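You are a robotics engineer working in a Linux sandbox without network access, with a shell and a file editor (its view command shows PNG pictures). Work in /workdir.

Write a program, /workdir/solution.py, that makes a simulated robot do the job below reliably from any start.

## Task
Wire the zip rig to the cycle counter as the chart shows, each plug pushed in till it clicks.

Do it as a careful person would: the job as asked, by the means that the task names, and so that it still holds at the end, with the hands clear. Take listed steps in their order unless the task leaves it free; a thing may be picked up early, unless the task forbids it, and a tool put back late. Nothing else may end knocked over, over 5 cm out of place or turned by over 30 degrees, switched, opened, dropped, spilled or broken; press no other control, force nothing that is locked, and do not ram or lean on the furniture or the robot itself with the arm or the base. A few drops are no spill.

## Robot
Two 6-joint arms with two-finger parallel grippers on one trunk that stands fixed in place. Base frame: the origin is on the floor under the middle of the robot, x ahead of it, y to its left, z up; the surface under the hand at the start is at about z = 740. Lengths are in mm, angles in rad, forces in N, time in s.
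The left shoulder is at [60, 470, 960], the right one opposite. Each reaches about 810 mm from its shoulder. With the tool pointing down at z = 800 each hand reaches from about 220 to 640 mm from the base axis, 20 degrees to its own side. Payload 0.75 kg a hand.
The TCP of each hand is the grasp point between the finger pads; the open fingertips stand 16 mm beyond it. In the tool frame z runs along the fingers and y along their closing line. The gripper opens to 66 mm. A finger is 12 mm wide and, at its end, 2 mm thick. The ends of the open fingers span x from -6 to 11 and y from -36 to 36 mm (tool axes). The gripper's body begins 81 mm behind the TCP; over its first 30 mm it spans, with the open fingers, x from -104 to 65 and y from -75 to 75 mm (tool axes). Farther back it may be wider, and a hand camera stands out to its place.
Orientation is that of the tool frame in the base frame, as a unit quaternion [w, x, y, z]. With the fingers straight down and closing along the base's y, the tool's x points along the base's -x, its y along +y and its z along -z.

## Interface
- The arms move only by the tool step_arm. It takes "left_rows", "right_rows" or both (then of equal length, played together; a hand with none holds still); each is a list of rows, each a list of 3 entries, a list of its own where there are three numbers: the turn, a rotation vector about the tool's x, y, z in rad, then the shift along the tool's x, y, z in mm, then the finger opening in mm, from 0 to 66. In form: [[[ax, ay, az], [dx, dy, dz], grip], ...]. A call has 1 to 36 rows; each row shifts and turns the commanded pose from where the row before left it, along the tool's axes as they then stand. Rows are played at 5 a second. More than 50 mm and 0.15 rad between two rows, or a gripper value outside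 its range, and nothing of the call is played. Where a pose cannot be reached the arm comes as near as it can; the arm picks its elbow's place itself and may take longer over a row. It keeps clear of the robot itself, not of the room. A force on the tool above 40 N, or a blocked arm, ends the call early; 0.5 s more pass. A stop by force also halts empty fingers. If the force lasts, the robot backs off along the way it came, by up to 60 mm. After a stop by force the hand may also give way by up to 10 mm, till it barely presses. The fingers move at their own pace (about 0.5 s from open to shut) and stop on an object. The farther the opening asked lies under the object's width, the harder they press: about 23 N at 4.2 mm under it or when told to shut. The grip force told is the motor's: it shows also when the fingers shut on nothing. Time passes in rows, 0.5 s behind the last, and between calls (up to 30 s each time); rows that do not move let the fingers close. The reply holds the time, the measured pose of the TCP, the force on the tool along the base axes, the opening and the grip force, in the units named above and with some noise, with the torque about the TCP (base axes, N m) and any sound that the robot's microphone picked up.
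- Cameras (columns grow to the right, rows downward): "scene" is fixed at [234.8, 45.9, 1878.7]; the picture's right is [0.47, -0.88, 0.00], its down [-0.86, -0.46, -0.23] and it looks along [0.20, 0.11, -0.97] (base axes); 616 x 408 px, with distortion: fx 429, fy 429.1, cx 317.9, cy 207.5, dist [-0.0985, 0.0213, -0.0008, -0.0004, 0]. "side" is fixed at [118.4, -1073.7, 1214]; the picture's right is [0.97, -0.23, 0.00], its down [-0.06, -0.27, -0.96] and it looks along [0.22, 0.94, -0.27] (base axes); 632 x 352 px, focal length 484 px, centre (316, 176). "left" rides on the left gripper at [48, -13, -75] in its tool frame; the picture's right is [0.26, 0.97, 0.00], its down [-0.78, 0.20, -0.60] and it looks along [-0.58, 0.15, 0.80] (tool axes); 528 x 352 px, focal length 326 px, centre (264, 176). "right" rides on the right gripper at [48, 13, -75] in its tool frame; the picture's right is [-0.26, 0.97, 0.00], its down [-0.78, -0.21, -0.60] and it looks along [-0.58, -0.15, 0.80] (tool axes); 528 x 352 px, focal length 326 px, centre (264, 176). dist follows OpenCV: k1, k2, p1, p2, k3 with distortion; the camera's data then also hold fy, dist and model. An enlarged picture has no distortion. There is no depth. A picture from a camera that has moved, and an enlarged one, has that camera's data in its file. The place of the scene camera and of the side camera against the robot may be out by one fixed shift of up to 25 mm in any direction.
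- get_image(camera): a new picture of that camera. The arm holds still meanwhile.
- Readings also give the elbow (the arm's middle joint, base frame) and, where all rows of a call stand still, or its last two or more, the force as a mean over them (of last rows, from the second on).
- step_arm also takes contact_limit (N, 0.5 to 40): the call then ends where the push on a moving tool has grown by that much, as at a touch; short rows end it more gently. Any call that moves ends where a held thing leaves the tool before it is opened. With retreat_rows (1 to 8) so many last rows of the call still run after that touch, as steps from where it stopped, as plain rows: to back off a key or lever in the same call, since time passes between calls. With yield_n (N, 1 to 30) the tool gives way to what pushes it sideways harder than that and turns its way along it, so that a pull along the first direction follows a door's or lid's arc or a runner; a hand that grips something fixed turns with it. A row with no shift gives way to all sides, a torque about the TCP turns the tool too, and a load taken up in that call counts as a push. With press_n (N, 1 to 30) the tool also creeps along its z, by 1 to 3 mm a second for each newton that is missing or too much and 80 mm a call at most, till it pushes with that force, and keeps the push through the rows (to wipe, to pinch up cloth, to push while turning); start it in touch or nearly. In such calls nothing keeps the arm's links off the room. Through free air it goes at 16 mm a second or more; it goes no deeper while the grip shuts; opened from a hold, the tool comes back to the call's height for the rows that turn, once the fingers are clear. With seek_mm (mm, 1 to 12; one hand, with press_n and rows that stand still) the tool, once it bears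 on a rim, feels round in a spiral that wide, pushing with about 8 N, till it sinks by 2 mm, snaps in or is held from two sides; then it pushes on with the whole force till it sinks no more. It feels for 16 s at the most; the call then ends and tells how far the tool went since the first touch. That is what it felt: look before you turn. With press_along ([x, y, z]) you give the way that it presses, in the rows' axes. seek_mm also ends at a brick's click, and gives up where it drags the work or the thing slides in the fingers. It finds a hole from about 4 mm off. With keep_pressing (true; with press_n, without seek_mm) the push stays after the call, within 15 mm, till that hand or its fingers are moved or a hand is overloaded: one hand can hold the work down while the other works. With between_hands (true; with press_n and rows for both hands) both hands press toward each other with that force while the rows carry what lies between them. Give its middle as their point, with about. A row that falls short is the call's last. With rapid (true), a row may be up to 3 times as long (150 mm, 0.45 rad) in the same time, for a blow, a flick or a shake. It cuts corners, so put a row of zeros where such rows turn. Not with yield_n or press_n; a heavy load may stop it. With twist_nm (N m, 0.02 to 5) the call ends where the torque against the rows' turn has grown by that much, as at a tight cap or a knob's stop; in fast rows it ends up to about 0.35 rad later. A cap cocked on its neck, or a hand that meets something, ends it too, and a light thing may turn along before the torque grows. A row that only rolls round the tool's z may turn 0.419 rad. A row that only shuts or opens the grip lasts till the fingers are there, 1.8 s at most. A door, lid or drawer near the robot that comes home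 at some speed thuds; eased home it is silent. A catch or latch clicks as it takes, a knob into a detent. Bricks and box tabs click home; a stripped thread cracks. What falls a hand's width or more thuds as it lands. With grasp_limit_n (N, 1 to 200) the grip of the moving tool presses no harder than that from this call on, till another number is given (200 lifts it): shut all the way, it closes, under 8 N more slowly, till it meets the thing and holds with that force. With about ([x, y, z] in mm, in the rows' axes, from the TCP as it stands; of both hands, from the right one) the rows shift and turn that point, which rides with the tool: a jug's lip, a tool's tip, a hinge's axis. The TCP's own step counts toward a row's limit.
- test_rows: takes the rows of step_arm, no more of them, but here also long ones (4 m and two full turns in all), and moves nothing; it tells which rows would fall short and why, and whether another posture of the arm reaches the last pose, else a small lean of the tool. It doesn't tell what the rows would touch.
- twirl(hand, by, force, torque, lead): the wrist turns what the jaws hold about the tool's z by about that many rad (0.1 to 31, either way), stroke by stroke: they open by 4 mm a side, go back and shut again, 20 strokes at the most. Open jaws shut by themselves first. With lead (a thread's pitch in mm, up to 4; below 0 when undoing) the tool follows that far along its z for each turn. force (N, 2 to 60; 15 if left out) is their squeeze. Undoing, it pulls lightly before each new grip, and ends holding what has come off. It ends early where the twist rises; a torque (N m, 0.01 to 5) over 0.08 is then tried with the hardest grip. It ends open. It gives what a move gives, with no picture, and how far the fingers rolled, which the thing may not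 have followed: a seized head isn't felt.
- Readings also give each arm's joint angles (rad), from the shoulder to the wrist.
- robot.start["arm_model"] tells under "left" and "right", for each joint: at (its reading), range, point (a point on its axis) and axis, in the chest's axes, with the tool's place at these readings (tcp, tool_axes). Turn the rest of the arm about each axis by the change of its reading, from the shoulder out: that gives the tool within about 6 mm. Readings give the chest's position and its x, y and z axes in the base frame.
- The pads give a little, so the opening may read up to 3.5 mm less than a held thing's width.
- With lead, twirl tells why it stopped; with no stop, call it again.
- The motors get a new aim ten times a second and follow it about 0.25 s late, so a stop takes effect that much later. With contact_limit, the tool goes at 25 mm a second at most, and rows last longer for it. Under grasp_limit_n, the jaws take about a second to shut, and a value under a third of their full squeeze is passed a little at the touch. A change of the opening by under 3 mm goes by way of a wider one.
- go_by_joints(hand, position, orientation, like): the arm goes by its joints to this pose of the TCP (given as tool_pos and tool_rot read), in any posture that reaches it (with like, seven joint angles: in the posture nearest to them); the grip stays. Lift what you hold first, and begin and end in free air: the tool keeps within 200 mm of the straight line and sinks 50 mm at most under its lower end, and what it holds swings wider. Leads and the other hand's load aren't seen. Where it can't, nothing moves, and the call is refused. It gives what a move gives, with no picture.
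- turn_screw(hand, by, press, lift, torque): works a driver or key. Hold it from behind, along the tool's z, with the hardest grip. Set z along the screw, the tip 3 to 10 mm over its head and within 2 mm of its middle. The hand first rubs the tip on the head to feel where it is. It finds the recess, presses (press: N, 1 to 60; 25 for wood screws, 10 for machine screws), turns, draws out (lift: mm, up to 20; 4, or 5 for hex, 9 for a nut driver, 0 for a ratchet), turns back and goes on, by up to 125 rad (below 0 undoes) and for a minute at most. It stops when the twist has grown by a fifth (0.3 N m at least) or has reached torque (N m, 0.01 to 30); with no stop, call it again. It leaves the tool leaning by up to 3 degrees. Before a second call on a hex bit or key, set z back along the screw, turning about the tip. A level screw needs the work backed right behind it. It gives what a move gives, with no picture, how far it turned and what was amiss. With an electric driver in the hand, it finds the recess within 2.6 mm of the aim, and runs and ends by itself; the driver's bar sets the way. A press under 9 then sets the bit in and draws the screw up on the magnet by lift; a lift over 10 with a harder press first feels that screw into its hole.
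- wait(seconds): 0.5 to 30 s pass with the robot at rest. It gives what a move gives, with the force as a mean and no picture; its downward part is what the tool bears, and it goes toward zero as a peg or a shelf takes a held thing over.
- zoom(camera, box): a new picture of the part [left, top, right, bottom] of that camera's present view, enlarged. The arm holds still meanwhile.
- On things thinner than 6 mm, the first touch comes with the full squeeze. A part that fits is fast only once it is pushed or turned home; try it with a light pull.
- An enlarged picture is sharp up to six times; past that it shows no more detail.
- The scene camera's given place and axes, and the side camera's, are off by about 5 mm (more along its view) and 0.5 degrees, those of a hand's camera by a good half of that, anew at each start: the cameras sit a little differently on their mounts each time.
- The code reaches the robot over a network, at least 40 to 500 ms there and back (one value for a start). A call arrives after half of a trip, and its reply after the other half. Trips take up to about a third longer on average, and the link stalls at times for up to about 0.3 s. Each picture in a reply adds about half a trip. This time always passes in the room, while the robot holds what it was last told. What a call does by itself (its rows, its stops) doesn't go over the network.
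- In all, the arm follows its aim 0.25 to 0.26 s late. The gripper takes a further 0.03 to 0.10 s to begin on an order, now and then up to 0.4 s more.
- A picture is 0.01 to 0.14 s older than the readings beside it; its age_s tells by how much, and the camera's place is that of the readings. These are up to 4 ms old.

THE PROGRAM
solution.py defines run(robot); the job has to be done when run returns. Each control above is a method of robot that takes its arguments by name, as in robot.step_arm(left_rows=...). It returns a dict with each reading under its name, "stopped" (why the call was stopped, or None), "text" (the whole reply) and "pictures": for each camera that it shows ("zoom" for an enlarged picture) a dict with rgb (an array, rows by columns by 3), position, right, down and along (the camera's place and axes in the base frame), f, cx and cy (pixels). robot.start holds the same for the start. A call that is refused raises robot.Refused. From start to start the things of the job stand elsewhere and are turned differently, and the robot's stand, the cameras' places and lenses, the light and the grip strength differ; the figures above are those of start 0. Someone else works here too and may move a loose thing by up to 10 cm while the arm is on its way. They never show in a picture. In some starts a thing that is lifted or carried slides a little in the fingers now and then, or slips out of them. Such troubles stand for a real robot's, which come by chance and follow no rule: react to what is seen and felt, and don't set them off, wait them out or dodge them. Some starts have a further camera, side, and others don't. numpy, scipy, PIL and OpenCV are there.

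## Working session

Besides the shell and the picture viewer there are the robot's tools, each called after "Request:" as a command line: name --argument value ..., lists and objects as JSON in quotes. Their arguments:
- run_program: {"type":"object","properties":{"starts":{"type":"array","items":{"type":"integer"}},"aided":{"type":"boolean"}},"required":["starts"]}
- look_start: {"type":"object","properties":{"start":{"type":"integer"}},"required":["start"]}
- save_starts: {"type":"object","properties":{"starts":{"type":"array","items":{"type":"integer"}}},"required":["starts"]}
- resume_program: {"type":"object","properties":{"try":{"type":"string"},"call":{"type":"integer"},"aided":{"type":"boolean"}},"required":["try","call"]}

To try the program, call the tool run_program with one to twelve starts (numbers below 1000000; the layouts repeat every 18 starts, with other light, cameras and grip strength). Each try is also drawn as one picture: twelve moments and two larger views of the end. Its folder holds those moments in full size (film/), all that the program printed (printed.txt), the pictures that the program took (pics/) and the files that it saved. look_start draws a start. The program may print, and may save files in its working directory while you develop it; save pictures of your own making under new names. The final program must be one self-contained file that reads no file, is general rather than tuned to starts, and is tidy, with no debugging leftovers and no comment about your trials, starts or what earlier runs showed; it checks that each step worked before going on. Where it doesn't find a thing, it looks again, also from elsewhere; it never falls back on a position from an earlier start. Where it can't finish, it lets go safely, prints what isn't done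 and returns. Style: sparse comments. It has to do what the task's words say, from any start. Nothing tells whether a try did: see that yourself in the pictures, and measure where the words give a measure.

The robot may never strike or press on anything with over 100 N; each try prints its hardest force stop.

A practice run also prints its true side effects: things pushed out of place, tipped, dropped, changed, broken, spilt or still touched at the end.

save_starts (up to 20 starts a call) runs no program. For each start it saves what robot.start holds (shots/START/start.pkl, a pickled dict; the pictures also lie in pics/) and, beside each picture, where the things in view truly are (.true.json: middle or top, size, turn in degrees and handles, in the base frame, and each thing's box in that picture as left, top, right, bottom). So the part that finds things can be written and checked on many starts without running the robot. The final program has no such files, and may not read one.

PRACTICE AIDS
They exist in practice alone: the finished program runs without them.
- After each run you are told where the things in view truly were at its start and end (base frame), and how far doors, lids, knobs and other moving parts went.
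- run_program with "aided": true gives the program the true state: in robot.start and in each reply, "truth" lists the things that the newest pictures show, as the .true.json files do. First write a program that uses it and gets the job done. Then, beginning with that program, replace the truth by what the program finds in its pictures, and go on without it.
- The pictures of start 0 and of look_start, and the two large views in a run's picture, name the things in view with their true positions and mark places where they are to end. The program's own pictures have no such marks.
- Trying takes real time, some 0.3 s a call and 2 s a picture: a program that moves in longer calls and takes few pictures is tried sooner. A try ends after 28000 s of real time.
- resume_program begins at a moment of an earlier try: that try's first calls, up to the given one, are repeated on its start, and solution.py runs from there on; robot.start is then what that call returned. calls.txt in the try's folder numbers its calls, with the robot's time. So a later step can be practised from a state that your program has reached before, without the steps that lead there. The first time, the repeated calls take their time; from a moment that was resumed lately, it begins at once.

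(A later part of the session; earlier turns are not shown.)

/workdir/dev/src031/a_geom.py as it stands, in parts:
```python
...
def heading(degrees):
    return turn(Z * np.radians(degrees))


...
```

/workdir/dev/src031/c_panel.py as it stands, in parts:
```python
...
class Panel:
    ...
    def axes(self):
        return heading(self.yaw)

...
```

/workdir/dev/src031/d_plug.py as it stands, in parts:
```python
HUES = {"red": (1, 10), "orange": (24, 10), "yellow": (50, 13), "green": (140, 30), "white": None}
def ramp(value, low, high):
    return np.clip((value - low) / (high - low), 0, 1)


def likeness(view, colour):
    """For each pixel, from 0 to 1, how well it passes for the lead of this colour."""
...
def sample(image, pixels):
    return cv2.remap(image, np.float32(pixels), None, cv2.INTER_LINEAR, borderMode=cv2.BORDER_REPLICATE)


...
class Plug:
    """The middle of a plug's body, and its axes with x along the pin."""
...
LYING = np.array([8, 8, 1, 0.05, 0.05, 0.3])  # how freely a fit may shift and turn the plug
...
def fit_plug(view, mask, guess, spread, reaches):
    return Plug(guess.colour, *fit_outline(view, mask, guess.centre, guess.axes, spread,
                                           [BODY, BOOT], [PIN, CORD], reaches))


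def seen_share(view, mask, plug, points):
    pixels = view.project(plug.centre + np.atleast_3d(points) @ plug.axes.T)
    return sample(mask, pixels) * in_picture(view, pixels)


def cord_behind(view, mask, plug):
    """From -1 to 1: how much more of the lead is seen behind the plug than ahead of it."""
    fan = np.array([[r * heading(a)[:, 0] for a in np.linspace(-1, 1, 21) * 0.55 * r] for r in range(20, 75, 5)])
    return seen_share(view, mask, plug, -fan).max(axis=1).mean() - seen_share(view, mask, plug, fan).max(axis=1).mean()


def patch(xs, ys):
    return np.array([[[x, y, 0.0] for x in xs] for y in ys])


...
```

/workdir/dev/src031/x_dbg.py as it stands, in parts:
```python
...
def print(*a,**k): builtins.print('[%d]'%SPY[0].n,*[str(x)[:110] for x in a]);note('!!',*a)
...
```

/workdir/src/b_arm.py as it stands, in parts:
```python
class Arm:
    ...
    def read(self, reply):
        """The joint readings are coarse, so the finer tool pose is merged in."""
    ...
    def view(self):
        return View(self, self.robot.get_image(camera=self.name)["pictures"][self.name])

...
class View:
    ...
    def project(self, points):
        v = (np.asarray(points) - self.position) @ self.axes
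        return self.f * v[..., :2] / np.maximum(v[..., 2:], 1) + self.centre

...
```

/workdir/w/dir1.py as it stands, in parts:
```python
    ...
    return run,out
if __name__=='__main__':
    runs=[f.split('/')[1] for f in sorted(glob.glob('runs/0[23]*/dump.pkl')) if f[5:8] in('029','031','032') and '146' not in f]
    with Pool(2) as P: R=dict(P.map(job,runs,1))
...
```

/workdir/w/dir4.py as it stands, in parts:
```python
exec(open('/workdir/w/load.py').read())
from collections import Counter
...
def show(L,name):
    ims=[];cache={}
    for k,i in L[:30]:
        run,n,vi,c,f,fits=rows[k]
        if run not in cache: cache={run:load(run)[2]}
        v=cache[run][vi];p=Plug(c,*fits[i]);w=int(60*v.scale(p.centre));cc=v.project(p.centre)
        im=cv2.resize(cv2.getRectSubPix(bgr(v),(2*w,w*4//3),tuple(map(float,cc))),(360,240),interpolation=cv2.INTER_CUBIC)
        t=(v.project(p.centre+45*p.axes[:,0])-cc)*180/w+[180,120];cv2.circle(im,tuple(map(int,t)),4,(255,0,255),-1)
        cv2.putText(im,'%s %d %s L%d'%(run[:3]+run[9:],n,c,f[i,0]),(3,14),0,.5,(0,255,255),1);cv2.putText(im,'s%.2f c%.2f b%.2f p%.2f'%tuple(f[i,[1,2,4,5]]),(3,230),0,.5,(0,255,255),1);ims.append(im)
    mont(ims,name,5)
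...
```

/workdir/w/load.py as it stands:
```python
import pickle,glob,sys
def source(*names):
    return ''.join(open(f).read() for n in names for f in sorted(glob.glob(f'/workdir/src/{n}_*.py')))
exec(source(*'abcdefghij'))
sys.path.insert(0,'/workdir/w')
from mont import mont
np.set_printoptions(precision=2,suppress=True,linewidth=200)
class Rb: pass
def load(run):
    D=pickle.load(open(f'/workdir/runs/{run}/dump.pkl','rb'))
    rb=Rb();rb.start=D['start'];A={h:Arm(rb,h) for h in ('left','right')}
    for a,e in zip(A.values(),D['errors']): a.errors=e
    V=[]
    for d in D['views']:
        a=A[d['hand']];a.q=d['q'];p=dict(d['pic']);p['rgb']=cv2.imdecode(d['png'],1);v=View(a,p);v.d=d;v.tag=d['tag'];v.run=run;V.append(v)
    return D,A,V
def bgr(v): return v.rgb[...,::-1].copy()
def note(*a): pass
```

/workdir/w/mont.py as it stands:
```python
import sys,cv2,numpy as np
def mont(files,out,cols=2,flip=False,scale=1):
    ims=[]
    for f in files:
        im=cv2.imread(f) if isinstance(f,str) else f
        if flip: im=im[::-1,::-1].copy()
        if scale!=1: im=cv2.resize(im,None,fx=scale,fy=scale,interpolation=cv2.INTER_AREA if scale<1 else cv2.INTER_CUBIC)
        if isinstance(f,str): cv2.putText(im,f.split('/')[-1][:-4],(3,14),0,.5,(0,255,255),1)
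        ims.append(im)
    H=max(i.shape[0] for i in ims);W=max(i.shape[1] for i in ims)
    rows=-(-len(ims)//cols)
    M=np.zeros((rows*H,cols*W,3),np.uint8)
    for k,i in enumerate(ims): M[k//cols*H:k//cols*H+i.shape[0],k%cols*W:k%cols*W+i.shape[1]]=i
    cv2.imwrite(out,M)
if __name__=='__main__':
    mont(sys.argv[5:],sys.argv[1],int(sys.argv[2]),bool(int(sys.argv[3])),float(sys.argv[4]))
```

```bash
cd /workdir; cat > w/dir5.py <<'EOF'
exec(open('/workdir/w/load.py').read())
from multiprocessing import Pool
cv2.setNumThreads(1)
def like(view,plug,xs,ys=(-2,0,2)):
    rgb=np.float32(view.rgb)
    col=lambda xs,ys: sample(rgb,view.project(plug.centre+patch(xs,ys)@plug.axes.T))
    body=np.median(col(range(-8,9,2),(-2,0,2)),axis=(0,1))
    return ramp(np.linalg.norm(col(xs,ys)-body,axis=2)/np.linalg.norm(body),0.4,0.2).mean()
def job(run):
    D,A,V=load(run);out=[]
    for i,v in enumerate(V):
        if v.tag=='grasp':
            L=v.d['loc']['plug'];plug=Plug(L['colour'],L['centre'],L['axes']);mask=likeness(v,plug.colour)
            T=[t for t in v.d['truth'] if t[0]==plug.colour and np.linalg.norm(t[1]-plug.centre)<28]
            F=[]
            for flip in (0,180):
                g=Plug(plug.colour,plug.centre,plug.axes@heading(flip))
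                f=fit_plug(v,mask,g,LYING*[1,1,2,5,2,1],(8,6,4,2,1,0.6))
                lab=np.cos(np.radians(T[0][2]-f.yaw)) if T else np.nan
                mk=lambda xs:seen_share(v,mask,f,patch(xs,(-2,0,2))).mean()
                F.append([lab,f.score,cord_behind(v,mask,f),like(v,f,range(-24,-16)),like(v,f,range(17,25)),mk(range(-24,-16)),mk(range(17,25)),like(v,f,range(-40,-25)),like(v,f,range(25,40))])
            out.append((run,v.d['n'],plug.colour,np.array(F)))
    return out
if __name__=='__main__':
    runs=[f.split('/')[1] for f in sorted(glob.glob('runs/0[23]*/dump.pkl')) if f[5:8] in('029','031','032') and '146' not in f]
    with Pool(2) as P: R=sum(P.map(job,runs,1),[])
    pickle.dump(R,open('w/dir5.pkl','wb'));print(len(R))
    for c in HUES:
        S=[r for r in R if r[2]==c];F=np.array([r[3] for r in S])
        ds=F[:,0,1]-F[:,1,1];print(c,len(S),'dscore',np.percentile(ds,[0,2,5,25,50,100]))
        for r,d in zip(S,ds):
            if d<0.08 or r[3][0,0]<0: print('  ',r[0],r[1],r[3][0],r[3][1])
EOF
time python3 w/dir5.py
```

```text
389
red 66 dscore [-0.07 -0.06 -0.05  0.    0.04  0.28]
   029_start100 233 [1.   0.9  0.45 0.08 0.94 1.   0.82 0.03 0.02] [-1.    0.87 -0.51  0.98  0.09  0.92  1.    0.02  0.02]
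   029_start100 467 [1.   1.   0.18 0.42 0.5  1.   0.58 0.   0.  ] [-1.    0.96 -0.18  0.61  0.46  0.65  1.    0.    0.01]
   029_start102 229 [1.   0.99 0.36 0.17 0.89 1.   0.85 0.22 0.  ] [-1.    0.97 -0.31  0.98  0.19  0.95  1.    0.    0.19]
   029_start102 398 [1.   0.68 0.18 0.8  0.79 1.   0.82 0.28 0.  ] [-1.    0.61 -0.18  0.77  0.82  0.8   1.    0.    0.25]
   029_start103 229 [1.   0.85 0.27 0.11 0.83 1.   0.75 0.05 0.  ] [-1.    0.82 -0.27  0.83  0.14  0.75  1.    0.    0.02]
   029_start103 492 [1.   0.92 0.27 0.66 0.88 1.   0.92 0.49 0.  ] [-1.    0.92 -0.27  0.88  0.67  0.94  1.    0.    0.53]
   029_start109 215 [1.   1.   0.27 0.82 0.74 1.   0.78 0.59 0.  ] [-1.    0.96 -0.27  0.76  0.86  0.82  1.    0.    0.62]
   029_start109 438 [1.   0.9  0.27 0.24 0.89 1.   0.87 0.08 0.  ] [-1.    0.86 -0.36  0.9   0.26  0.89  1.    0.    0.09]
   029_start111 188 [1.   0.89 0.45 0.61 0.5  1.   0.75 0.31 0.  ] [-1.    0.86 -0.45  0.51  0.63  0.78  1.    0.    0.3 ]
   029_start111 522 [1.   0.99 0.36 0.49 0.59 1.   0.62 0.09 0.  ] [-1.    0.92 -0.36  0.62  0.51  0.67  1.    0.    0.07]
   029_start113 311 [1.   0.84 0.27 0.19 0.89 1.   0.88 0.04 0.  ] [-1.    0.89 -0.27  0.9   0.2   0.9   1.    0.    0.05]
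   029_start116 212 [1.   0.88 0.27 0.27 0.78 1.   0.76 0.25 0.  ] [-1.    0.85 -0.27  0.89  0.3   0.9   1.    0.    0.19]
   029_start116 443 [1.   1.   0.18 0.89 0.49 1.   0.51 0.53 0.  ] [-1.    0.95 -0.18  0.5   0.93  0.53  1.    0.    0.51]
   029_start118 328 [1.   1.   0.25 0.44 0.6  1.   0.63 0.   0.  ] [-1.    0.93 -0.27  0.62  0.47  0.66  1.    0.    0.  ]
   029_start122 267 [1.   0.9  0.39 0.01 0.85 0.99 0.37 0.05 0.01] [-1.    0.9  -0.47  0.91  0.02  0.41  1.    0.    0.03]
   029_start122 499 [1.   0.96 0.18 0.98 0.5  1.   0.54 0.62 0.  ] [-1.    0.9  -0.27  0.51  1.    0.57  1.    0.    0.61]
   029_start125 371 [1.   0.83 0.53 0.59 0.61 1.   0.96 0.48 0.  ] [-1.    0.79 -0.64  0.81  0.6   1.    1.    0.03  0.35]
   029_start125 497 [1.   1.   0.36 0.44 0.62 1.   0.64 0.   0.  ] [-1.    0.94 -0.36  0.63  0.47  0.69  1.    0.    0.  ]
   029_start132 263 [1.   0.99 0.27 0.38 0.62 1.   0.67 0.04 0.  ] [-1.    0.93 -0.27  0.62  0.4   0.69  1.    0.    0.04]
   029_start132 381 [1.   0.98 0.36 0.83 0.78 1.   1.   0.64 0.07] [-1.    0.98 -0.36  0.78  0.82  1.    1.    0.04  0.65]
   031_start100 220 [1.   0.83 0.34 0.   0.99 1.   0.96 0.   0.03] [-1.    0.87 -0.26  1.    0.    0.99  1.    0.02  0.  ]
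   031_start100 416 [1.   0.98 0.18 0.28 0.5  1.   0.53 0.01 0.  ] [-1.    0.93 -0.18  0.57  0.35  0.64  1.    0.    0.01]
   031_start102 218 [1.   0.99 0.36 0.18 0.88 1.   0.84 0.23 0.  ] [-1.    0.94 -0.36  0.9   0.19  0.87  1.    0.    0.22]
   031_start102 370 [1.   0.85 0.18 0.18 0.52 0.24 0.59 0.59 0.  ] [-1.    0.91 -0.27  0.62  0.14  0.68  0.19  0.    0.56]
   031_start107 198 [1.   1.   0.27 0.56 0.62 1.   0.63 0.05 0.  ] [-1.    0.94 -0.27  0.63  0.6   0.69  1.    0.    0.05]
   031_start107 241 [1.   0.99 0.45 0.36 0.31 1.   0.82 0.28 0.  ] [-1.    0.97 -0.45  0.34  0.37  0.87  1.    0.    0.27]
   031_start111 186 [1.   0.93 0.45 0.6  0.62 1.   0.86 0.26 0.  ] [-1.    0.89 -0.41  0.69  0.58  0.91  1.    0.    0.25]
   031_start111 437 [1.   1.   0.36 0.46 0.66 1.   0.71 0.04 0.  ] [-1.    0.96 -0.36  0.67  0.51  0.73  1.    0.    0.01]
   031_start113 239 [1.   0.86 0.27 0.22 0.84 1.   0.82 0.05 0.  ] [-1.    0.91 -0.27  0.9   0.23  0.89  1.    0.    0.05]
   031_start116 208 [1.   0.93 0.27 0.36 0.81 1.   0.78 0.27 0.  ] [-1.    0.88 -0.27  0.82  0.34  0.79  1.    0.    0.25]
   031_start116 420 [1.   1.   0.18 0.92 0.48 1.   0.52 0.51 0.  ] [-1.    0.93 -0.18  0.61  0.96  0.64  1.    0.    0.49]
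   031_start118 240 [1.   0.74 0.26 0.31 0.84 0.7  0.85 0.16 0.  ] [-1.    0.76 -0.25  0.76  0.3   0.8   0.69  0.    0.15]
   031_start118 450 [1.   1.   0.27 0.37 0.57 1.   0.61 0.   0.  ] [-1.    0.93 -0.27  0.6   0.4   0.63  1.    0.    0.  ]
   031_start122 249 [1.   0.92 0.36 0.12 0.88 1.   0.57 0.13 0.  ] [-1.    0.89 -0.36  0.9   0.11  0.59  1.    0.    0.12]
   031_start122 459 [1.   0.99 0.18 0.94 0.51 1.   0.56 0.56 0.  ] [-1.    0.93 -0.18  0.57  0.99  0.6   1.    0.    0.56]
   031_start125 230 [1.   0.99 0.36 0.31 0.62 1.   0.66 0.   0.  ] [-1.    0.96 -0.36  0.69  0.34  0.73  1.    0.    0.  ]
   031_start125 331 [1.   0.86 0.55 0.71 0.29 1.   0.88 0.53 0.  ] [-1.    0.92 -0.55  0.47  0.79  1.    1.    0.    0.37]
   031_start132 264 [1.   1.   0.36 0.53 0.62 1.   0.65 0.09 0.  ] [-1.    0.96 -0.36  0.63  0.55  0.68  1.    0.    0.1 ]
   031_start132 380 [1.   0.94 0.36 0.81 0.92 1.   1.   0.6  0.1 ] [-1.    0.93 -0.36  0.92  0.81  1.    1.    0.05  0.6 ]
   032_start144 139 [1.   0.88 0.18 0.86 0.5  1.   0.51 0.57 0.  ] [-1.    0.82 -0.18  0.62  0.88  0.61  1.    0.    0.58]
   032_start144 318 [1.   0.96 0.27 0.63 0.87 1.   0.88 0.5  0.  ] [-1.    0.97 -0.27  0.89  0.68  0.94  1.    0.    0.48]
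   032_start145 207 [1.   0.99 0.27 0.93 0.82 1.   0.87 0.65 0.  ] [-1.    0.98 -0.27  0.85  0.93  0.88  1.    0.    0.66]
   032_start145 420 [1.   0.88 0.36 0.01 0.88 1.   0.71 0.01 0.02] [-1.    0.9  -0.45  0.94  0.01  0.78  1.    0.02  0.  ]
   032_start147 191 [1.   0.99 0.27 0.67 0.71 1.   0.81 0.43 0.  ] [-1.    0.96 -0.27  0.68  0.67  0.77  1.    0.    0.44]
   032_start148 215 [1.   0.89 0.4  0.27 1.   1.   0.99 0.12 0.06] [-1.    0.9  -0.36  1.    0.27  1.    1.    0.07  0.1 ]
   032_start148 325 [1.   0.96 0.36 0.72 0.75 1.   0.78 0.56 0.  ] [-1.    0.97 -0.39  0.88  0.79  0.94  1.    0.    0.57]
   032_start149 242 [1.   0.92 0.27 0.08 0.8  0.99 0.77 0.1  0.  ] [-1.    0.94 -0.36  0.82  0.07  0.79  1.    0.    0.06]
   032_start149 406 [1.   1.   0.27 0.89 0.58 1.   0.59 0.52 0.  ] [-1.    0.93 -0.27  0.62  0.91  0.62  1.    0.    0.51]
   032_start150 256 [1.   0.97 0.27 0.62 0.62 1.   0.64 0.16 0.  ] [-1.    0.93 -0.36  0.64  0.66  0.69  1.    0.    0.17]
   032_start150 336 [1.   1.   0.45 0.86 0.86 1.   0.9  0.63 0.  ] [-1.    1.   -0.37  0.99  0.9   0.98  1.    0.    0.59]
   032_start151 176 [1.   0.99 0.27 0.45 0.58 1.   0.61 0.05 0.  ] [-1.    0.93 -0.27  0.62  0.5   0.66  1.    0.    0.05]
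   032_start151 216 [1.   0.95 0.27 0.58 0.5  1.   0.49 0.42 0.  ] [-1.    0.88 -0.27  0.5   0.56  0.49  1.    0.    0.41]
   032_start152 202 [1.   0.92 0.36 0.17 0.9  1.   0.91 0.13 0.01] [-1.    0.98 -0.34  0.93  0.18  0.94  1.    0.    0.1 ]
   032_start152 619 [1.   0.99 0.27 0.9  0.5  1.   0.5  0.52 0.  ] [-1.    0.95 -0.27  0.57  0.94  0.61  1.    0.    0.54]
   032_start153 270 [1.   0.99 0.36 0.23 0.87 1.   0.85 0.13 0.  ] [-1.    0.95 -0.36  0.89  0.22  0.89  1.    0.    0.14]
   032_start153 563 [1.   1.   0.27 0.38 0.62 1.   0.66 0.   0.  ] [-1.    0.96 -0.27  0.63  0.42  0.7   1.    0.    0.  ]
   032_start154 186 [1.   1.   0.27 0.1  0.76 1.   0.78 0.03 0.  ] [-1.    0.94 -0.27  0.84  0.11  0.83  1.    0.    0.03]
   032_start154 416 [1.   1.   0.18 0.64 0.61 1.   0.64 0.15 0.  ] [-1.    0.95 -0.18  0.62  0.61  0.65  1.    0.    0.15]
   032_start155 216 [1.   0.9  0.45 0.13 0.95 1.   0.81 0.16 0.01] [-1.    0.9  -0.43  1.    0.14  0.86  1.    0.01  0.14]
   032_start155 368 [1.   0.96 0.36 0.69 0.54 1.   0.58 0.29 0.  ] [-1.    0.92 -0.36  0.62  0.76  0.64  1.    0.    0.31]
orange 71 dscore [-0.03  0.    0.    0.    0.02  0.2 ]
   029_start100 110 [1.   1.   0.27 0.6  0.81 1.   0.87 0.15 0.  ] [-1.    0.97 -0.27  0.83  0.63  0.89  1.    0.    0.14]
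   029_start100 326 [1.   0.99 0.45 0.52 0.9  1.   0.84 0.41 0.  ] [-1.    0.98 -0.45  0.95  0.59  0.9   1.    0.    0.42]
   029_start102 110 [1.   1.   0.36 0.83 1.   1.   1.   0.65 0.15] [-1.    1.   -0.36  1.    0.87  1.    1.    0.1   0.61]
   029_start102 334 [1.   1.   0.36 0.27 0.88 1.   0.83 0.28 0.01] [-1.    0.94 -0.36  0.89  0.27  0.84  1.    0.01  0.29]
   029_start103 107 [1.   1.   0.36 0.78 0.85 1.   0.9  0.59 0.  ] [-1.    0.98 -0.36  0.89  0.77  0.95  1.    0.    0.6 ]
   029_start109 140 [1.   1.   0.27 0.74 0.79 1.   0.82 0.5  0.  ] [-1.    0.99 -0.27  0.82  0.77  0.88  1.    0.    0.48]
   029_start109 316 [1.   0.99 0.36 0.26 0.95 1.   0.87 0.13 0.  ] [-1.    0.97 -0.36  0.96  0.27  0.93  1.    0.    0.11]
   029_start111 107 [1.   1.   0.36 0.92 0.59 1.   0.63 0.67 0.  ] [-1.    0.96 -0.36  0.75  0.91  0.78  1.    0.    0.67]
   029_start111 148 [1.   1.   0.27 0.68 0.84 1.   0.87 0.65 0.  ] [-1.    0.98 -0.27  0.88  0.68  0.92  1.    0.    0.64]
   029_start116 174 [1.   1.   0.27 0.9  0.81 1.   0.88 0.64 0.  ] [-1.    0.97 -0.27  0.68  0.9   0.74  1.    0.    0.64]
   029_start116 254 [1.   1.   0.18 0.69 0.67 1.   0.72 0.64 0.  ] [-1.    0.94 -0.27  0.7   0.7   0.75  1.    0.    0.65]
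   029_start118 110 [1.   1.   0.27 0.46 0.81 1.   0.85 0.05 0.  ] [-1.    0.98 -0.27  0.89  0.48  0.94  1.    0.    0.05]
   029_start118 463 [1.   0.96 0.36 0.36 0.81 1.   0.84 0.5  0.  ] [-1.    0.95 -0.36  0.86  0.36  0.88  1.    0.    0.46]
   029_start122 228 [1.   0.96 0.45 0.29 0.88 1.   0.76 0.27 0.  ] [-1.    0.92 -0.45  0.89  0.31  0.78  1.    0.    0.32]
   029_start125 199 [1.   1.   0.44 0.52 0.92 1.   0.95 0.19 0.  ] [-1.    1.   -0.43  0.94  0.52  0.96  1.    0.    0.22]
   029_start125 246 [1.   1.   0.5  0.93 0.92 1.   0.94 0.66 0.  ] [-1.    1.   -0.46  0.98  0.92  0.98  1.    0.    0.66]
   029_start132 147 [1.   1.   0.27 0.83 0.77 1.   0.87 0.63 0.  ] [-1.    0.99 -0.27  0.78  0.86  0.88  1.    0.    0.57]
   029_start132 302 [1.   1.   0.36 0.46 0.9  1.   0.82 0.38 0.01] [-1.    0.98 -0.36  0.94  0.47  0.89  1.    0.    0.35]
   031_start100 107 [1.   1.   0.27 0.52 0.76 1.   0.82 0.1  0.  ] [-1.    1.   -0.27  0.81  0.55  0.87  1.    0.    0.09]
   031_start100 299 [1.   1.   0.45 0.49 0.91 1.   0.81 0.26 0.  ] [-1.    0.94 -0.45  0.94  0.54  0.85  1.    0.    0.26]
   031_start102 107 [1.   1.   0.36 0.83 1.   1.   1.   0.65 0.15] [-1.    1.   -0.36  1.    0.84  1.    1.    0.09  0.64]
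   031_start102 292 [1.   1.   0.36 0.33 0.87 1.   0.81 0.29 0.  ] [-1.    1.   -0.36  0.9   0.34  0.86  1.    0.    0.28]
   031_start107 122 [1.   1.   0.34 0.55 0.94 1.   0.97 0.09 0.  ] [-1.    1.   -0.33  0.94  0.55  0.98  1.    0.    0.1 ]
   031_start107 378 [-1.    1.    0.27  0.83  0.    1.    1.    0.46  0.  ] [ 1.    1.   -0.27  0.    0.83  1.    1.    0.    0.46]
   031_start107 494 [-0.97  0.86  0.71  0.95  0.1   1.    0.25  0.67  0.04] [ 0.97  0.72 -0.72  0.1   0.96  0.27  1.    0.07  0.67]
   031_start107 519 [-0.03  1.    0.45  0.2   0.03  1.    0.9   0.18  0.  ] [ 0.02  0.98 -0.45  0.04  0.2   0.92  1.    0.    0.19]
   031_start111 104 [1.   1.   0.36 0.9  0.61 1.   0.65 0.67 0.  ] [-1.    0.96 -0.36  0.75  0.93  0.81  1.    0.    0.67]
   031_start111 148 [1.   0.99 0.27 0.62 0.84 1.   0.85 0.67 0.  ] [-1.    0.98 -0.27  0.89  0.65  0.88  1.    0.    0.65]
   031_start113 107 [1.   1.   0.27 0.76 0.5  1.   0.51 0.58 0.  ] [-1.    0.93 -0.27  0.51  0.79  0.52  1.    0.    0.55]
   031_start113 149 [1.   1.   0.27 0.55 0.64 1.   0.62 0.54 0.  ] [-1.    0.93 -0.27  0.67  0.56  0.64  1.    0.    0.51]
   031_start116 169 [1.   1.   0.27 0.97 0.75 1.   0.85 0.63 0.  ] [-1.    1.   -0.27  0.75  0.97  0.85  1.    0.    0.63]
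   031_start116 302 [1.   1.   0.27 0.75 0.67 1.   0.73 0.67 0.  ] [-1.    0.94 -0.27  0.73  0.77  0.77  1.    0.    0.66]
   031_start118 107 [1.   1.   0.27 0.49 0.81 1.   0.87 0.04 0.  ] [-1.    0.99 -0.27  0.84  0.49  0.91  1.    0.    0.03]
   031_start118 337 [1.   0.97 0.36 0.34 0.77 1.   0.77 0.58 0.  ] [-1.    0.95 -0.36  0.8   0.36  0.82  1.    0.    0.53]
   031_start122 100 [1.   1.   0.18 0.95 0.5  1.   0.53 0.49 0.  ] [-1.    0.93 -0.18  0.51  0.95  0.54  1.    0.    0.51]
   031_start122 213 [1.   0.97 0.45 0.28 0.9  1.   0.77 0.29 0.01] [-1.    0.92 -0.45  0.91  0.3   0.8   1.    0.    0.32]
   031_start125 194 [1.   1.   0.43 0.64 0.93 1.   0.97 0.23 0.  ] [-1.    1.   -0.41  0.95  0.64  0.99  1.    0.    0.27]
   031_start125 272 [1.   1.   0.39 0.83 0.91 1.   0.94 0.58 0.  ] [-1.    1.   -0.37  0.92  0.82  0.97  1.    0.    0.58]
   031_start132 141 [1.   1.   0.36 0.83 0.8  1.   0.89 0.6  0.  ] [-1.    1.   -0.35  0.87  0.87  0.94  1.    0.    0.53]
   031_start132 304 [1.   1.   0.36 0.49 0.93 1.   0.88 0.38 0.02] [-1.    0.98 -0.35  0.96  0.54  0.93  1.    0.01  0.4 ]
   032_start144 103 [1.   1.   0.27 0.63 0.82 1.   0.86 0.35 0.  ] [-1.    0.99 -0.27  0.86  0.63  0.89  1.    0.    0.34]
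   032_start144 438 [1.   1.   0.34 0.91 0.89 1.   0.97 0.67 0.  ] [-1.    0.98 -0.33  0.89  0.91  0.98  1.    0.    0.66]
   032_start145 133 [1.   1.   0.27 0.78 0.79 1.   0.85 0.64 0.  ] [-1.    1.   -0.27  0.82  0.76  0.88  1.    0.    0.64]
   032_start145 303 [1.   1.   0.36 0.19 0.87 1.   0.77 0.22 0.01] [-1.    0.95 -0.36  0.93  0.21  0.85  1.    0.    0.24]
   032_start147 110 [1.   1.   0.18 0.86 0.51 1.   0.59 0.63 0.  ] [-1.    0.96 -0.22  0.55  0.84  0.61  1.    0.    0.64]
   032_start147 154 [1.   1.   0.36 0.62 0.87 1.   0.86 0.64 0.  ] [-1.    0.98 -0.36  0.9   0.64  0.89  1.    0.    0.64]
   032_start148 104 [1.   1.   0.36 0.69 0.83 1.   0.89 0.5  0.  ] [-1.    1.   -0.36  0.88  0.7   0.92  1.    0.    0.5 ]
   032_start148 177 [1.   0.97 0.45 0.55 0.9  1.   0.92 0.5  0.01] [-1.    0.94 -0.45  0.9   0.55  0.93  1.    0.01  0.48]
   032_start149 107 [1.   1.   0.27 0.72 0.5  1.   0.52 0.45 0.  ] [-1.    0.93 -0.27  0.48  0.7   0.49  1.    0.    0.48]
   032_start150 140 [1.   1.   0.34 0.96 0.9  1.   0.95 0.62 0.  ] [-1.    0.98 -0.32  0.93  0.97  0.97  1.    0.    0.54]
   032_start150 296 [1.   1.   0.36 0.45 0.9  1.   0.84 0.4  0.03] [-1.    0.96 -0.35  0.96  0.47  0.92  1.    0.03  0.39]
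   032_start151 103 [1.   1.   0.36 0.96 0.75 1.   0.8  0.53 0.  ] [-1.    0.98 -0.36  0.77  0.96  0.82  1.    0.    0.55]
   032_start151 252 [1.   0.96 0.45 0.62 0.88 1.   0.9  0.66 0.  ] [-1.    0.98 -0.45  0.9   0.66  0.91  1.    0.    0.64]
   032_start152 162 [1.   1.   0.27 0.95 0.86 1.   0.9  0.65 0.  ] [-1.    0.98 -0.26  0.88  0.96  0.93  1.    0.    0.66]
   032_start152 579 [1.   1.   0.27 0.97 0.75 1.   0.84 0.67 0.  ] [-1.    1.   -0.27  0.78  0.96  0.87  1.    0.    0.68]
   032_start153 137 [1.   1.   0.36 0.64 0.8  1.   0.87 0.22 0.  ] [-1.    0.97 -0.36  0.85  0.66  0.92  1.    0.    0.26]
   032_start154 107 [1.   1.   0.27 0.81 0.83 1.   0.89 0.25 0.  ] [-1.    0.98 -0.27  0.83  0.81  0.9   1.    0.    0.24]
   032_start154 303 [1.   1.   0.27 0.37 0.77 1.   0.74 0.32 0.  ] [-1.    0.96 -0.27  0.76  0.38  0.74  1.    0.    0.31]
   032_start155 104 [1.   1.   0.36 0.93 0.52 1.   0.58 0.63 0.  ] [-1.    0.94 -0.36  0.56  0.93  0.59  1.    0.    0.62]
   032_start155 144 [1.   1.   0.36 0.65 0.61 1.   0.59 0.67 0.  ] [-1.    0.93 -0.36  0.62  0.62  0.6   1.    0.    0.66]
yellow 89 dscore [-0.19 -0.11 -0.03  0.02  0.07  0.31]
   029_start100 523 [1.   1.   0.18 0.94 0.53 1.   0.6  0.51 0.  ] [-1.    0.94 -0.18  0.55  0.94  0.62  1.    0.    0.51]
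< truncated lines 126-207 >
....  ] [-1.    0.94 -0.27  0.62  0.56  0.72  1.    0.    0.07]
   031_start100 339 [1.   0.96 0.44 0.18 0.96 1.   0.92 0.28 0.53] [-1.    0.95 -0.43  0.96  0.2   0.93  1.    0.41  0.24]
   031_start100 379 [1.   0.92 0.27 0.73 0.88 1.   0.89 0.44 0.  ] [-1.    0.91 -0.23  0.96  0.76  0.97  1.    0.    0.42]
   031_start102 180 [1.   0.95 0.27 0.73 0.58 1.   0.6  0.63 0.  ] [-1.    0.88 -0.27  0.63  0.68  0.64  1.    0.    0.65]
   031_start102 410 [1.   0.47 0.43 0.04 0.   0.2  0.68 0.   0.  ] [-0.99  0.53 -0.32  0.    0.02  0.84  0.04  0.    0.  ]
   031_start102 444 [1.   0.93 0.36 0.49 1.   1.   1.   0.26 0.08] [-1.    0.95 -0.36  1.    0.51  1.    1.    0.04  0.26]
   031_start107 158 [1.   0.99 0.27 0.85 0.55 1.   0.58 0.42 0.  ] [-1.    0.94 -0.27  0.53  0.81  0.56  1.    0.    0.4 ]
   031_start107 394 [1.   1.   0.25 0.21 0.89 1.   0.89 0.01 0.4 ] [-1.    1.   -0.31  0.92  0.21  0.94  1.    0.44  0.01]
   031_start111 226 [1.   0.93 0.27 0.25 0.87 0.98 0.79 0.07 0.23] [-1.    0.91 -0.36  0.87  0.27  0.83  0.99  0.18  0.14]
   031_start111 400 [1.   0.9  0.34 0.53 0.88 0.99 0.96 0.16 0.  ] [-1.    0.94 -0.33  0.89  0.55  0.97  0.99  0.    0.15]
   031_start113 275 [1.   0.95 0.25 0.52 0.88 1.   0.92 0.55 0.  ] [-1.    0.91 -0.23  0.95  0.55  0.96  1.    0.    0.55]
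   031_start113 389 [1.   0.99 0.26 0.86 0.89 1.   0.94 0.54 0.  ] [-1.    0.96 -0.26  0.89  0.85  0.95  1.    0.    0.52]
   031_start116 129 [1.   0.96 0.21 0.62 0.81 1.   0.89 0.07 0.  ] [-1.    0.97 -0.27  0.86  0.65  0.92  1.    0.    0.08]
   031_start116 282 [1.   1.   0.64 0.84 0.46 1.   0.49 0.75 0.  ] [-1.    0.93 -0.64  0.5   0.84  0.51  1.    0.    0.7 ]
   031_start116 342 [1.   0.92 0.27 0.82 0.82 1.   0.87 0.74 0.  ] [-1.    0.88 -0.27  0.78  0.86  0.85  1.    0.    0.68]
   031_start118 371 [1.   0.97 0.27 0.62 1.   1.   1.   0.62 0.18] [-1.    0.97 -0.27  1.    0.63  1.    1.    0.14  0.66]
   031_start118 412 [1.   0.92 0.23 0.66 0.87 1.   0.87 0.38 0.05] [-1.    0.94 -0.2   0.92  0.69  0.92  1.    0.04  0.37]
   031_start122 176 [1.   0.99 0.36 0.67 0.58 1.   0.63 0.65 0.  ] [-1.    0.91 -0.4   0.64  0.73  0.73  1.    0.    0.57]
   031_start122 379 [1.   0.97 0.27 0.58 0.84 1.   0.93 0.18 0.  ] [-1.    0.96 -0.27  0.84  0.59  0.93  1.    0.    0.17]
   031_start125 122 [1.   0.96 0.36 0.8  0.74 1.   0.77 0.4  0.  ] [-1.    0.91 -0.36  0.75  0.74  0.79  1.    0.    0.4 ]
   031_start125 368 [1.   0.88 0.43 0.14 0.89 1.   0.85 0.12 0.3 ] [-1.    0.83 -0.41  0.92  0.15  0.88  1.    0.3   0.3 ]
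   031_start132 422 [1.   0.89 0.27 0.72 0.63 1.   0.65 0.64 0.03] [-1.    0.84 -0.27  0.83  0.68  0.83  1.    0.04  0.6 ]
   032_start144 474 [1.   0.95 0.27 0.71 0.72 1.   0.69 0.66 0.15] [-1.    0.87 -0.27  0.73  0.7   0.7   1.    0.15  0.68]
   032_start145 98 [1.   1.   0.25 0.98 0.88 1.   0.91 0.68 0.  ] [-1.    0.98 -0.26  0.87  0.98  0.88  1.    0.    0.73]
   032_start145 456 [1.   0.95 0.36 0.43 0.88 1.   0.85 0.28 0.24] [-1.    0.92 -0.35  0.91  0.47  0.89  1.    0.24  0.26]
   032_start147 269 [1.   0.97 0.32 0.27 0.95 1.   0.88 0.11 0.57] [-1.    0.98 -0.3   0.96  0.31  0.94  1.    0.57  0.12]
   032_start147 423 [1.   1.   0.27 0.66 0.87 1.   0.92 0.22 0.  ] [-1.    0.99 -0.27  0.77  0.63  0.87  1.    0.    0.21]
   032_start148 140 [1.   0.92 0.32 0.59 0.98 1.   0.99 0.29 0.  ] [-1.    0.91 -0.3   1.    0.62  1.    1.    0.    0.27]
   032_start148 364 [1.   0.93 0.4  0.26 0.99 1.   0.75 0.16 0.2 ] [-1.    0.93 -0.43  1.    0.25  0.78  1.    0.19  0.15]
   032_start149 280 [1.   0.91 0.25 0.53 0.83 0.99 0.88 0.66 0.  ] [-1.    0.88 -0.23  0.92  0.57  0.95  1.    0.    0.62]
   032_start149 328 [1.   0.96 0.36 0.84 0.88 1.   0.92 0.55 0.  ] [-1.    0.99 -0.36  0.88  0.84  0.92  1.    0.    0.54]
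   032_start150 462 [1.   0.95 0.27 0.55 0.67 1.   0.62 0.66 0.08] [-1.    0.91 -0.27  0.74  0.57  0.7   1.    0.04  0.58]
   032_start151 138 [1.   0.93 0.34 0.8  0.9  1.   0.97 0.37 0.  ] [-1.    0.92 -0.34  0.9   0.76  0.97  1.    0.    0.36]
   032_start151 292 [1.   0.89 0.35 0.58 0.86 0.99 0.9  0.74 0.  ] [-1.    0.89 -0.42  0.87  0.6   0.9   0.99  0.    0.73]
   032_start152 125 [1.   0.99 0.27 0.65 0.82 1.   0.92 0.06 0.  ] [-1.    0.97 -0.24  0.89  0.69  0.97  1.    0.    0.07]
   032_start152 540 [1.   0.91 0.29 0.52 0.96 0.92 1.   0.69 0.09] [-1.    0.9  -0.36  0.98  0.57  1.    0.92  0.05  0.66]
   032_start153 192 [-0.03  0.97  0.27  0.69  0.54  1.    0.6   0.68  0.  ] [ 0.03  0.9  -0.27  0.62  0.7   0.69  1.    0.    0.63]
   032_start153 443 [1.   1.   0.27 0.45 0.68 1.   0.69 0.04 0.  ] [-1.    0.93 -0.27  0.7   0.46  0.7   1.    0.    0.03]
   032_start154 341 [1.   0.95 0.26 0.14 0.85 1.   0.79 0.14 0.31] [-1.    0.88 -0.25  0.85  0.14  0.79  1.    0.26  0.12]
   032_start154 380 [1.   0.97 0.21 0.89 0.97 1.   0.98 0.1  0.1 ] [-1.    0.92 -0.14  1.    0.88  1.    1.    0.09  0.12]
   032_start155 180 [1.   0.89 0.44 0.23 0.91 1.   0.86 0.03 0.46] [-1.    0.88 -0.4   0.94  0.28  0.92  1.    0.25  0.3 ]
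   032_start155 331 [1.   0.89 0.35 0.91 0.86 1.   0.93 0.6  0.  ] [-1.    0.89 -0.34  0.88  0.89  0.96  0.99  0.    0.58]
white 81 dscore [-0.27 -0.1  -0.07  0.    0.02  0.23]
   029_start100 148 [ 1.    0.92 -0.27  0.68  0.88  1.    0.98  0.22  0.08] [-1.    0.91  0.27  0.88  0.67  0.98  1.    0.08  0.23]
   029_start100 193 [ 1.    0.64 -0.01  0.64  1.    1.    1.    0.04  0.39] [-1.    0.59  0.05  1.    0.69  1.    1.    0.37  0.05]
   029_start102 147 [ 1.    0.89 -0.09  0.94  0.97  0.98  0.99  0.66  0.41] [-1.    0.86  0.09  0.99  0.96  0.99  0.99  0.42  0.66]
   029_start102 280 [ 1.    0.35 -0.44  0.32  0.47  0.98  0.91  0.17  0.92] [-0.96  0.37  0.33  1.    0.55  0.94  0.95  0.64  0.1 ]
   029_start102 292 [ 1.    0.91 -0.21  0.83  0.7   1.    0.99  0.65  0.21] [-1.    0.92  0.2   0.67  0.82  1.    1.    0.3   0.65]
   029_start103 333 [ 1.    0.81 -0.18  0.89  0.7   1.    0.9   0.72  0.32] [-1.    0.78  0.18  0.71  0.91  0.9   1.    0.33  0.74]
   029_start109 177 [ 1.    0.88 -0.13  0.97  0.85  0.99  0.93  0.64  0.31] [-1.    0.85  0.12  0.83  0.97  0.91  0.98  0.32  0.64]
   029_start109 280 [ 1.    0.78 -0.16  0.81  0.96  0.91  0.99  0.49  0.67] [-1.    0.75  0.17  0.96  0.85  1.    0.94  0.74  0.47]
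   029_start111 360 [ 1.    0.7  -0.29  0.51  0.96  0.61  1.    0.38  0.52] [-1.    0.81  0.39  0.99  0.42  1.    0.55  0.53  0.33]
   029_start113 251 [ 1.    0.71 -0.23  0.69  0.87  0.98  1.    0.53  0.35] [-1.    0.73  0.27  0.96  0.84  1.    1.    0.32  0.51]
   029_start113 479 [ 1.    1.   -0.18  0.98  0.88  1.    0.99  0.61  0.44] [-1.    1.    0.17  0.85  0.98  0.98  1.    0.46  0.62]
   029_start116 296 [ 1.    0.78 -0.34  0.89  0.94  0.9   0.95  0.63  0.8 ] [-1.    0.76  0.42  0.97  0.96  0.98  0.96  0.8   0.65]
   029_start116 403 [ 1.    0.92 -0.17  0.99  0.94  1.    0.96  0.68  0.88] [-1.    0.92  0.17  0.94  0.99  0.96  1.    0.89  0.67]
   029_start118 148 [ 1.    0.92 -0.1   0.63  0.88  0.99  0.98  0.21  0.03] [-1.    0.9   0.1   0.88  0.63  0.97  0.99  0.03  0.21]
   029_start118 229 [ 1.    0.7  -0.1   0.63  1.    1.    1.    0.    0.43] [-1.    0.65  0.09  1.    0.63  1.    1.    0.35  0.  ]
   029_start122 147 [ 1.    0.87 -0.18  0.92  0.94  0.99  0.98  0.6   0.4 ] [-1.    0.87  0.18  0.92  0.92  0.97  0.99  0.41  0.61]
   029_start122 308 [ 1.    0.91 -0.05  1.    0.6   1.    0.76  0.62  0.3 ] [-1.    0.87  0.04  0.62  1.    0.78  1.    0.26  0.64]
   029_start122 328 [ 1.    0.72 -0.09  0.79  0.93  0.86  0.99  0.65  0.67] [-1.    0.71 -0.    1.    0.85  1.    0.93  0.62  0.64]
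   029_start125 164 [ 1.    0.93 -0.17  0.75  0.91  1.    1.    0.54  0.  ] [-1.    0.9   0.15  0.94  0.79  1.    1.    0.    0.57]
   029_start125 327 [1.   0.59 0.09 0.62 0.61 0.98 0.97 0.33 0.55] [-1.    0.67  0.01  0.88  0.3   0.99  0.92  0.43  0.32]
   029_start132 186 [ 1.    0.88 -0.09  0.59  0.92  0.98  1.    0.35  0.  ] [-1.    0.85  0.09  0.89  0.62  1.    0.98  0.    0.37]
   029_start132 341 [ 1.    0.84 -0.18  0.93  0.98  0.97  0.99  0.65  0.74] [-1.    0.82  0.18  0.98  0.94  0.99  0.98  0.73  0.66]
   031_start100 141 [ 1.    0.89 -0.27  0.61  0.88  0.99  0.99  0.27  0.08] [-1.    0.88  0.27  0.9   0.64  0.99  1.    0.08  0.27]
   031_start100 181 [1.   0.81 0.   0.79 0.98 0.98 1.   0.5  0.53] [-1.    0.8  -0.02  0.96  0.83  1.    0.99  0.37  0.54]
   031_start102 142 [ 1.    0.89 -0.18  0.93  0.92  0.99  0.98  0.66  0.42] [-1.    0.88  0.18  0.91  0.93  0.98  0.99  0.44  0.66]
   031_start102 328 [ 1.    0.65 -0.32  0.7   0.87  0.98  1.    0.54  0.33] [-1.    0.6   0.36  0.88  0.82  1.    1.    0.29  0.46]
   031_start107 294 [ 1.    1.   -0.09  0.77  0.88  1.    1.    0.52  0.  ] [-1.    1.    0.09  0.88  0.79  1.    1.    0.    0.54]
   031_start111 324 [ 1.    0.78 -0.18  0.98  0.82  0.94  0.84  0.69  0.54] [-1.    0.74  0.21  0.81  0.98  0.86  0.94  0.56  0.71]
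   031_start111 362 [1.   0.58 0.05 0.88 1.   1.   1.   0.45 0.18] [-1.    0.67 -0.01  1.    0.79  1.    1.    0.4   0.57]
   031_start113 187 [ 1.    0.78 -0.24  0.72  0.88  0.94  1.    0.54  0.37] [-1.    0.72  0.29  0.95  0.81  1.    1.    0.37  0.45]
   031_start113 352 [ 1.    1.   -0.18  0.87  0.64  1.    0.99  0.3   0.04] [-1.    0.99  0.18  0.64  0.87  0.98  1.    0.04  0.3 ]
   031_start116 244 [ 1.    0.83 -0.48  0.82  0.91  1.    0.99  0.54  0.47] [-1.    0.77  0.55  0.9   0.93  0.99  1.    0.5   0.52]
   031_start116 382 [ 1.    0.95 -0.17  0.94  0.9   0.99  0.98  0.58  0.64] [-1.    0.93  0.17  0.9   0.94  0.98  0.99  0.65  0.57]
   031_start118 144 [ 1.    0.89 -0.1   0.57  0.88  0.98  0.97  0.15  0.03] [-1.    0.87  0.1   0.88  0.56  0.97  0.98  0.03  0.16]
   031_start118 180 [ 1.    0.75 -0.18  0.88  0.71  1.    0.94  0.62  0.4 ] [-1.    0.69  0.18  0.66  0.92  0.94  1.    0.2   0.63]
   031_start122 135 [ 1.    0.87 -0.18  0.87  0.92  0.99  0.98  0.55  0.36] [-1.    0.84  0.18  0.91  0.88  0.98  0.99  0.36  0.55]
   031_start125 157 [ 1.    0.92 -0.12  0.71  1.    1.    1.    0.49  0.  ] [-1.    0.9   0.13  0.99  0.75  1.    1.    0.    0.52]
   031_start125 312 [ 1.    1.   -0.18  0.96  0.26  1.    0.7   0.56  0.3 ] [-1.    0.96  0.18  0.3   0.96  0.74  1.    0.32  0.56]
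   031_start125 408 [1.   0.72 0.09 0.82 0.77 0.9  1.   0.66 0.66] [-1.    0.75 -0.09  0.81  0.98  1.    1.    0.69  0.62]
   031_start132 181 [ 1.    0.89 -0.07  0.58  0.95  0.98  1.    0.4   0.  ] [-1.    0.86  0.07  0.88  0.59  0.99  0.97  0.    0.42]
   031_start132 340 [ 1.    0.73 -0.17  0.83  0.11  0.83  1.    0.6   0.48] [-1.    0.79  0.14  0.36  0.97  1.    0.96  0.45  0.51]
   032_start144 219 [ 1.    0.92 -0.6   0.96  0.88  0.98  0.97  0.6   0.54] [-1.    0.91  0.62  0.89  0.97  0.96  0.98  0.57  0.61]
   032_start144 300 [ 1.    1.   -0.27  1.    0.19  1.    0.94  0.55  0.25] [-1.    0.96  0.27  0.19  1.    0.95  1.    0.26  0.56]
   032_start144 357 [ 1.    0.77 -0.27  0.98  1.    1.    1.    0.6   0.78] [-1.    0.73  0.13  1.    0.99  1.    1.    0.67  0.65]
   032_start145 171 [ 1.    1.   -0.18  0.98  0.88  1.    1.    0.66  0.22] [-1.    1.    0.18  0.88  0.98  1.    1.    0.24  0.67]
   032_start145 268 [ 1.    0.8  -0.18  0.94  0.97  1.    0.98  0.64  0.75] [-1.    0.77  0.18  0.97  0.99  0.98  1.    0.87  0.65]
   032_start147 231 [ 1.    0.95 -0.09  0.56  0.88  1.    1.    0.24  0.  ] [-1.    0.89  0.09  0.9   0.62  1.    1.    0.    0.29]
   032_start147 364 [ 1.    0.62 -0.45  0.68  0.13  0.    0.48  0.07  0.4 ] [-1.    0.55  0.54  0.03  0.91  0.39  0.    0.38  0.21]
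   032_start147 385 [ 1.    0.82 -0.18  0.89  1.    0.97  1.    0.67  0.91] [-1.    0.79  0.18  1.    0.89  1.    0.97  0.93  0.65]
   032_start148 254 [ 1.    0.81 -0.09  0.81  0.88  1.    0.99  0.63  0.  ] [-1.    0.81  0.09  0.97  0.89  1.    1.    0.    0.67]
   032_start148 401 [ 1.    0.82 -0.01  0.84  0.99  0.97  1.    0.63  0.76] [-1.    0.79  0.08  1.    0.96  1.    1.    0.74  0.64]
   032_start149 186 [ 1.    0.61 -0.26  0.71  0.88  0.96  1.    0.59  0.36] [-1.    0.56  0.27  0.99  0.75  1.    1.    0.35  0.54]
   032_start149 368 [ 1.    0.91 -0.17  0.83  0.63  1.    0.92  0.18  0.09] [-1.    0.9   0.17  0.63  0.83  0.92  1.    0.1   0.16]
   032_start150 175 [ 1.    0.96 -0.09  0.68  0.95  1.    1.    0.45  0.  ] [-1.    0.97  0.09  0.95  0.71  1.    1.    0.    0.46]
   032_start150 377 [ 1.    0.92 -0.13  0.93  0.49  1.    1.    0.66  0.53] [-1.    0.9   0.12  0.48  0.92  1.    1.    0.58  0.67]
   032_start151 329 [ 1.    0.73 -0.    0.75  0.94  0.75  0.98  0.57  0.58] [-1.    0.7   0.    1.    0.79  1.    0.81  0.52  0.54]
   032_start151 367 [ 1.    0.92 -0.05  0.98  0.89  1.    0.99  0.67  0.25] [-1.    0.91  0.05  0.89  0.98  0.99  1.    0.25  0.67]
   032_start152 240 [-1.    0.99 -0.64  0.33  1.    0.78  1.    0.36  0.74] [1.   1.   0.64 1.   0.33 1.   0.77 0.73 0.36]
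   032_start152 316 [-1.    0.78  0.18  0.49  1.    0.81  1.    0.2   0.48] [ 1.    0.75 -0.18  1.    0.46  1.    0.8   0.46  0.23]
   032_start152 343 [-1.    0.95  0.01  0.49  1.    0.97  1.    0.5   0.35] [ 1.    1.   -0.03  1.    0.5   1.    0.98  0.31  0.48]
   032_start152 415 [-1.    0.58  0.26  0.45  1.    0.65  1.    0.21  0.5 ] [ 0.99  0.84 -0.22  1.    0.21  1.    0.61  0.26  0.25]
   032_start152 467 [ 0.97  0.86 -0.13  0.99  0.97  0.98  0.96  0.71  0.89] [-0.97  0.83  0.13  0.97  0.99  0.96  0.99  0.88  0.71]
   032_start152 714 [-1.    0.76  0.12  0.17  0.98  0.81  0.97  0.09  0.39] [ 1.    0.76 -0.15  0.93  0.24  0.98  0.88  0.24  0.12]
   032_start152 739 [-1.    0.77  0.17  0.86  0.28  1.    1.    0.59  0.05] [ 1.    0.82 -0.17  0.34  0.79  1.    0.99  0.05  0.6 ]
   032_start152 865 [ 1.    0.72 -0.37  0.21  0.32  0.    0.67  0.    0.28] [-1.    0.64  0.42  0.39  0.24  0.67  0.    0.28  0.  ]
   032_start152 886 [ 1.    0.56 -0.34  0.36  0.39  0.    0.49  0.01  0.15] [-1.    0.64  0.38  0.34  0.47  0.42  0.    0.14  0.04]
   032_start153 311 [ 1.    1.   -0.27  1.    0.32  1.    0.75  0.58  0.31] [-1.    0.96  0.27  0.31  1.    0.78  1.    0.28  0.59]
   032_start153 329 [ 1.    1.   -0.27  1.    0.42  1.    0.7   0.62  0.33] [-1.    0.96  0.22  0.42  1.    0.72  1.    0.33  0.65]
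   032_start153 367 [ 1.    0.75 -0.28  0.3   0.8   0.95  0.93  0.33  0.44] [-1.    0.74  0.28  0.73  0.3   0.89  0.95  0.54  0.35]
   032_start153 406 [-0.94  1.   -0.25  0.95  0.99  1.    1.    0.67  0.16] [0.94 1.   0.25 0.97 0.95 1.   1.   0.16 0.67]
   032_start154 144 [ 1.    0.96 -0.27  0.79  0.87  1.    1.    0.29  0.08] [-1.    0.96  0.27  0.88  0.84  1.    1.    0.08  0.29]
   032_start154 224 [ 1.    0.87 -0.05  0.16  0.95  0.98  0.99  0.05  0.33] [-1.    0.86  0.05  0.94  0.16  0.98  0.98  0.37  0.04]
   032_start155 251 [ 1.    0.75 -0.05  0.92  0.92  0.95  0.99  0.66  0.73] [-1.    0.71  0.09  1.    0.97  1.    0.98  0.67  0.7 ]
   032_start155 293 [ 1.    0.99 -0.09  1.    0.93  1.    0.99  0.67  0.66] [-1.    0.98  0.08  0.92  0.99  0.99  1.    0.68  0.67]
real	0m12.091s
user	0m22.688s
sys	0m0.921s
```

```bash
cd /workdir; cat > w/dir6.py <<'EOF'
exec(open('/workdir/w/load.py').read())
ims=[]
for run,ns in (('032_start152',(240,316,343,714,467,249,294,325)),('032_start154',(144,224)),('032_start155',(251,293))):
    D,A,V=load(run)
    for v in V:
        if v.d['n'] in ns:
            im=bgr(v);im=cv2.resize(im,(528,352));cv2.putText(im,'%s %d %s'%(run,v.d['n'],v.tag),(3,14),0,.5,(0,255,255),1);ims.append(im)
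mont(ims,'w/m.png',3)
EOF
python3 w/dir6.py
```

```text
(no output)
```

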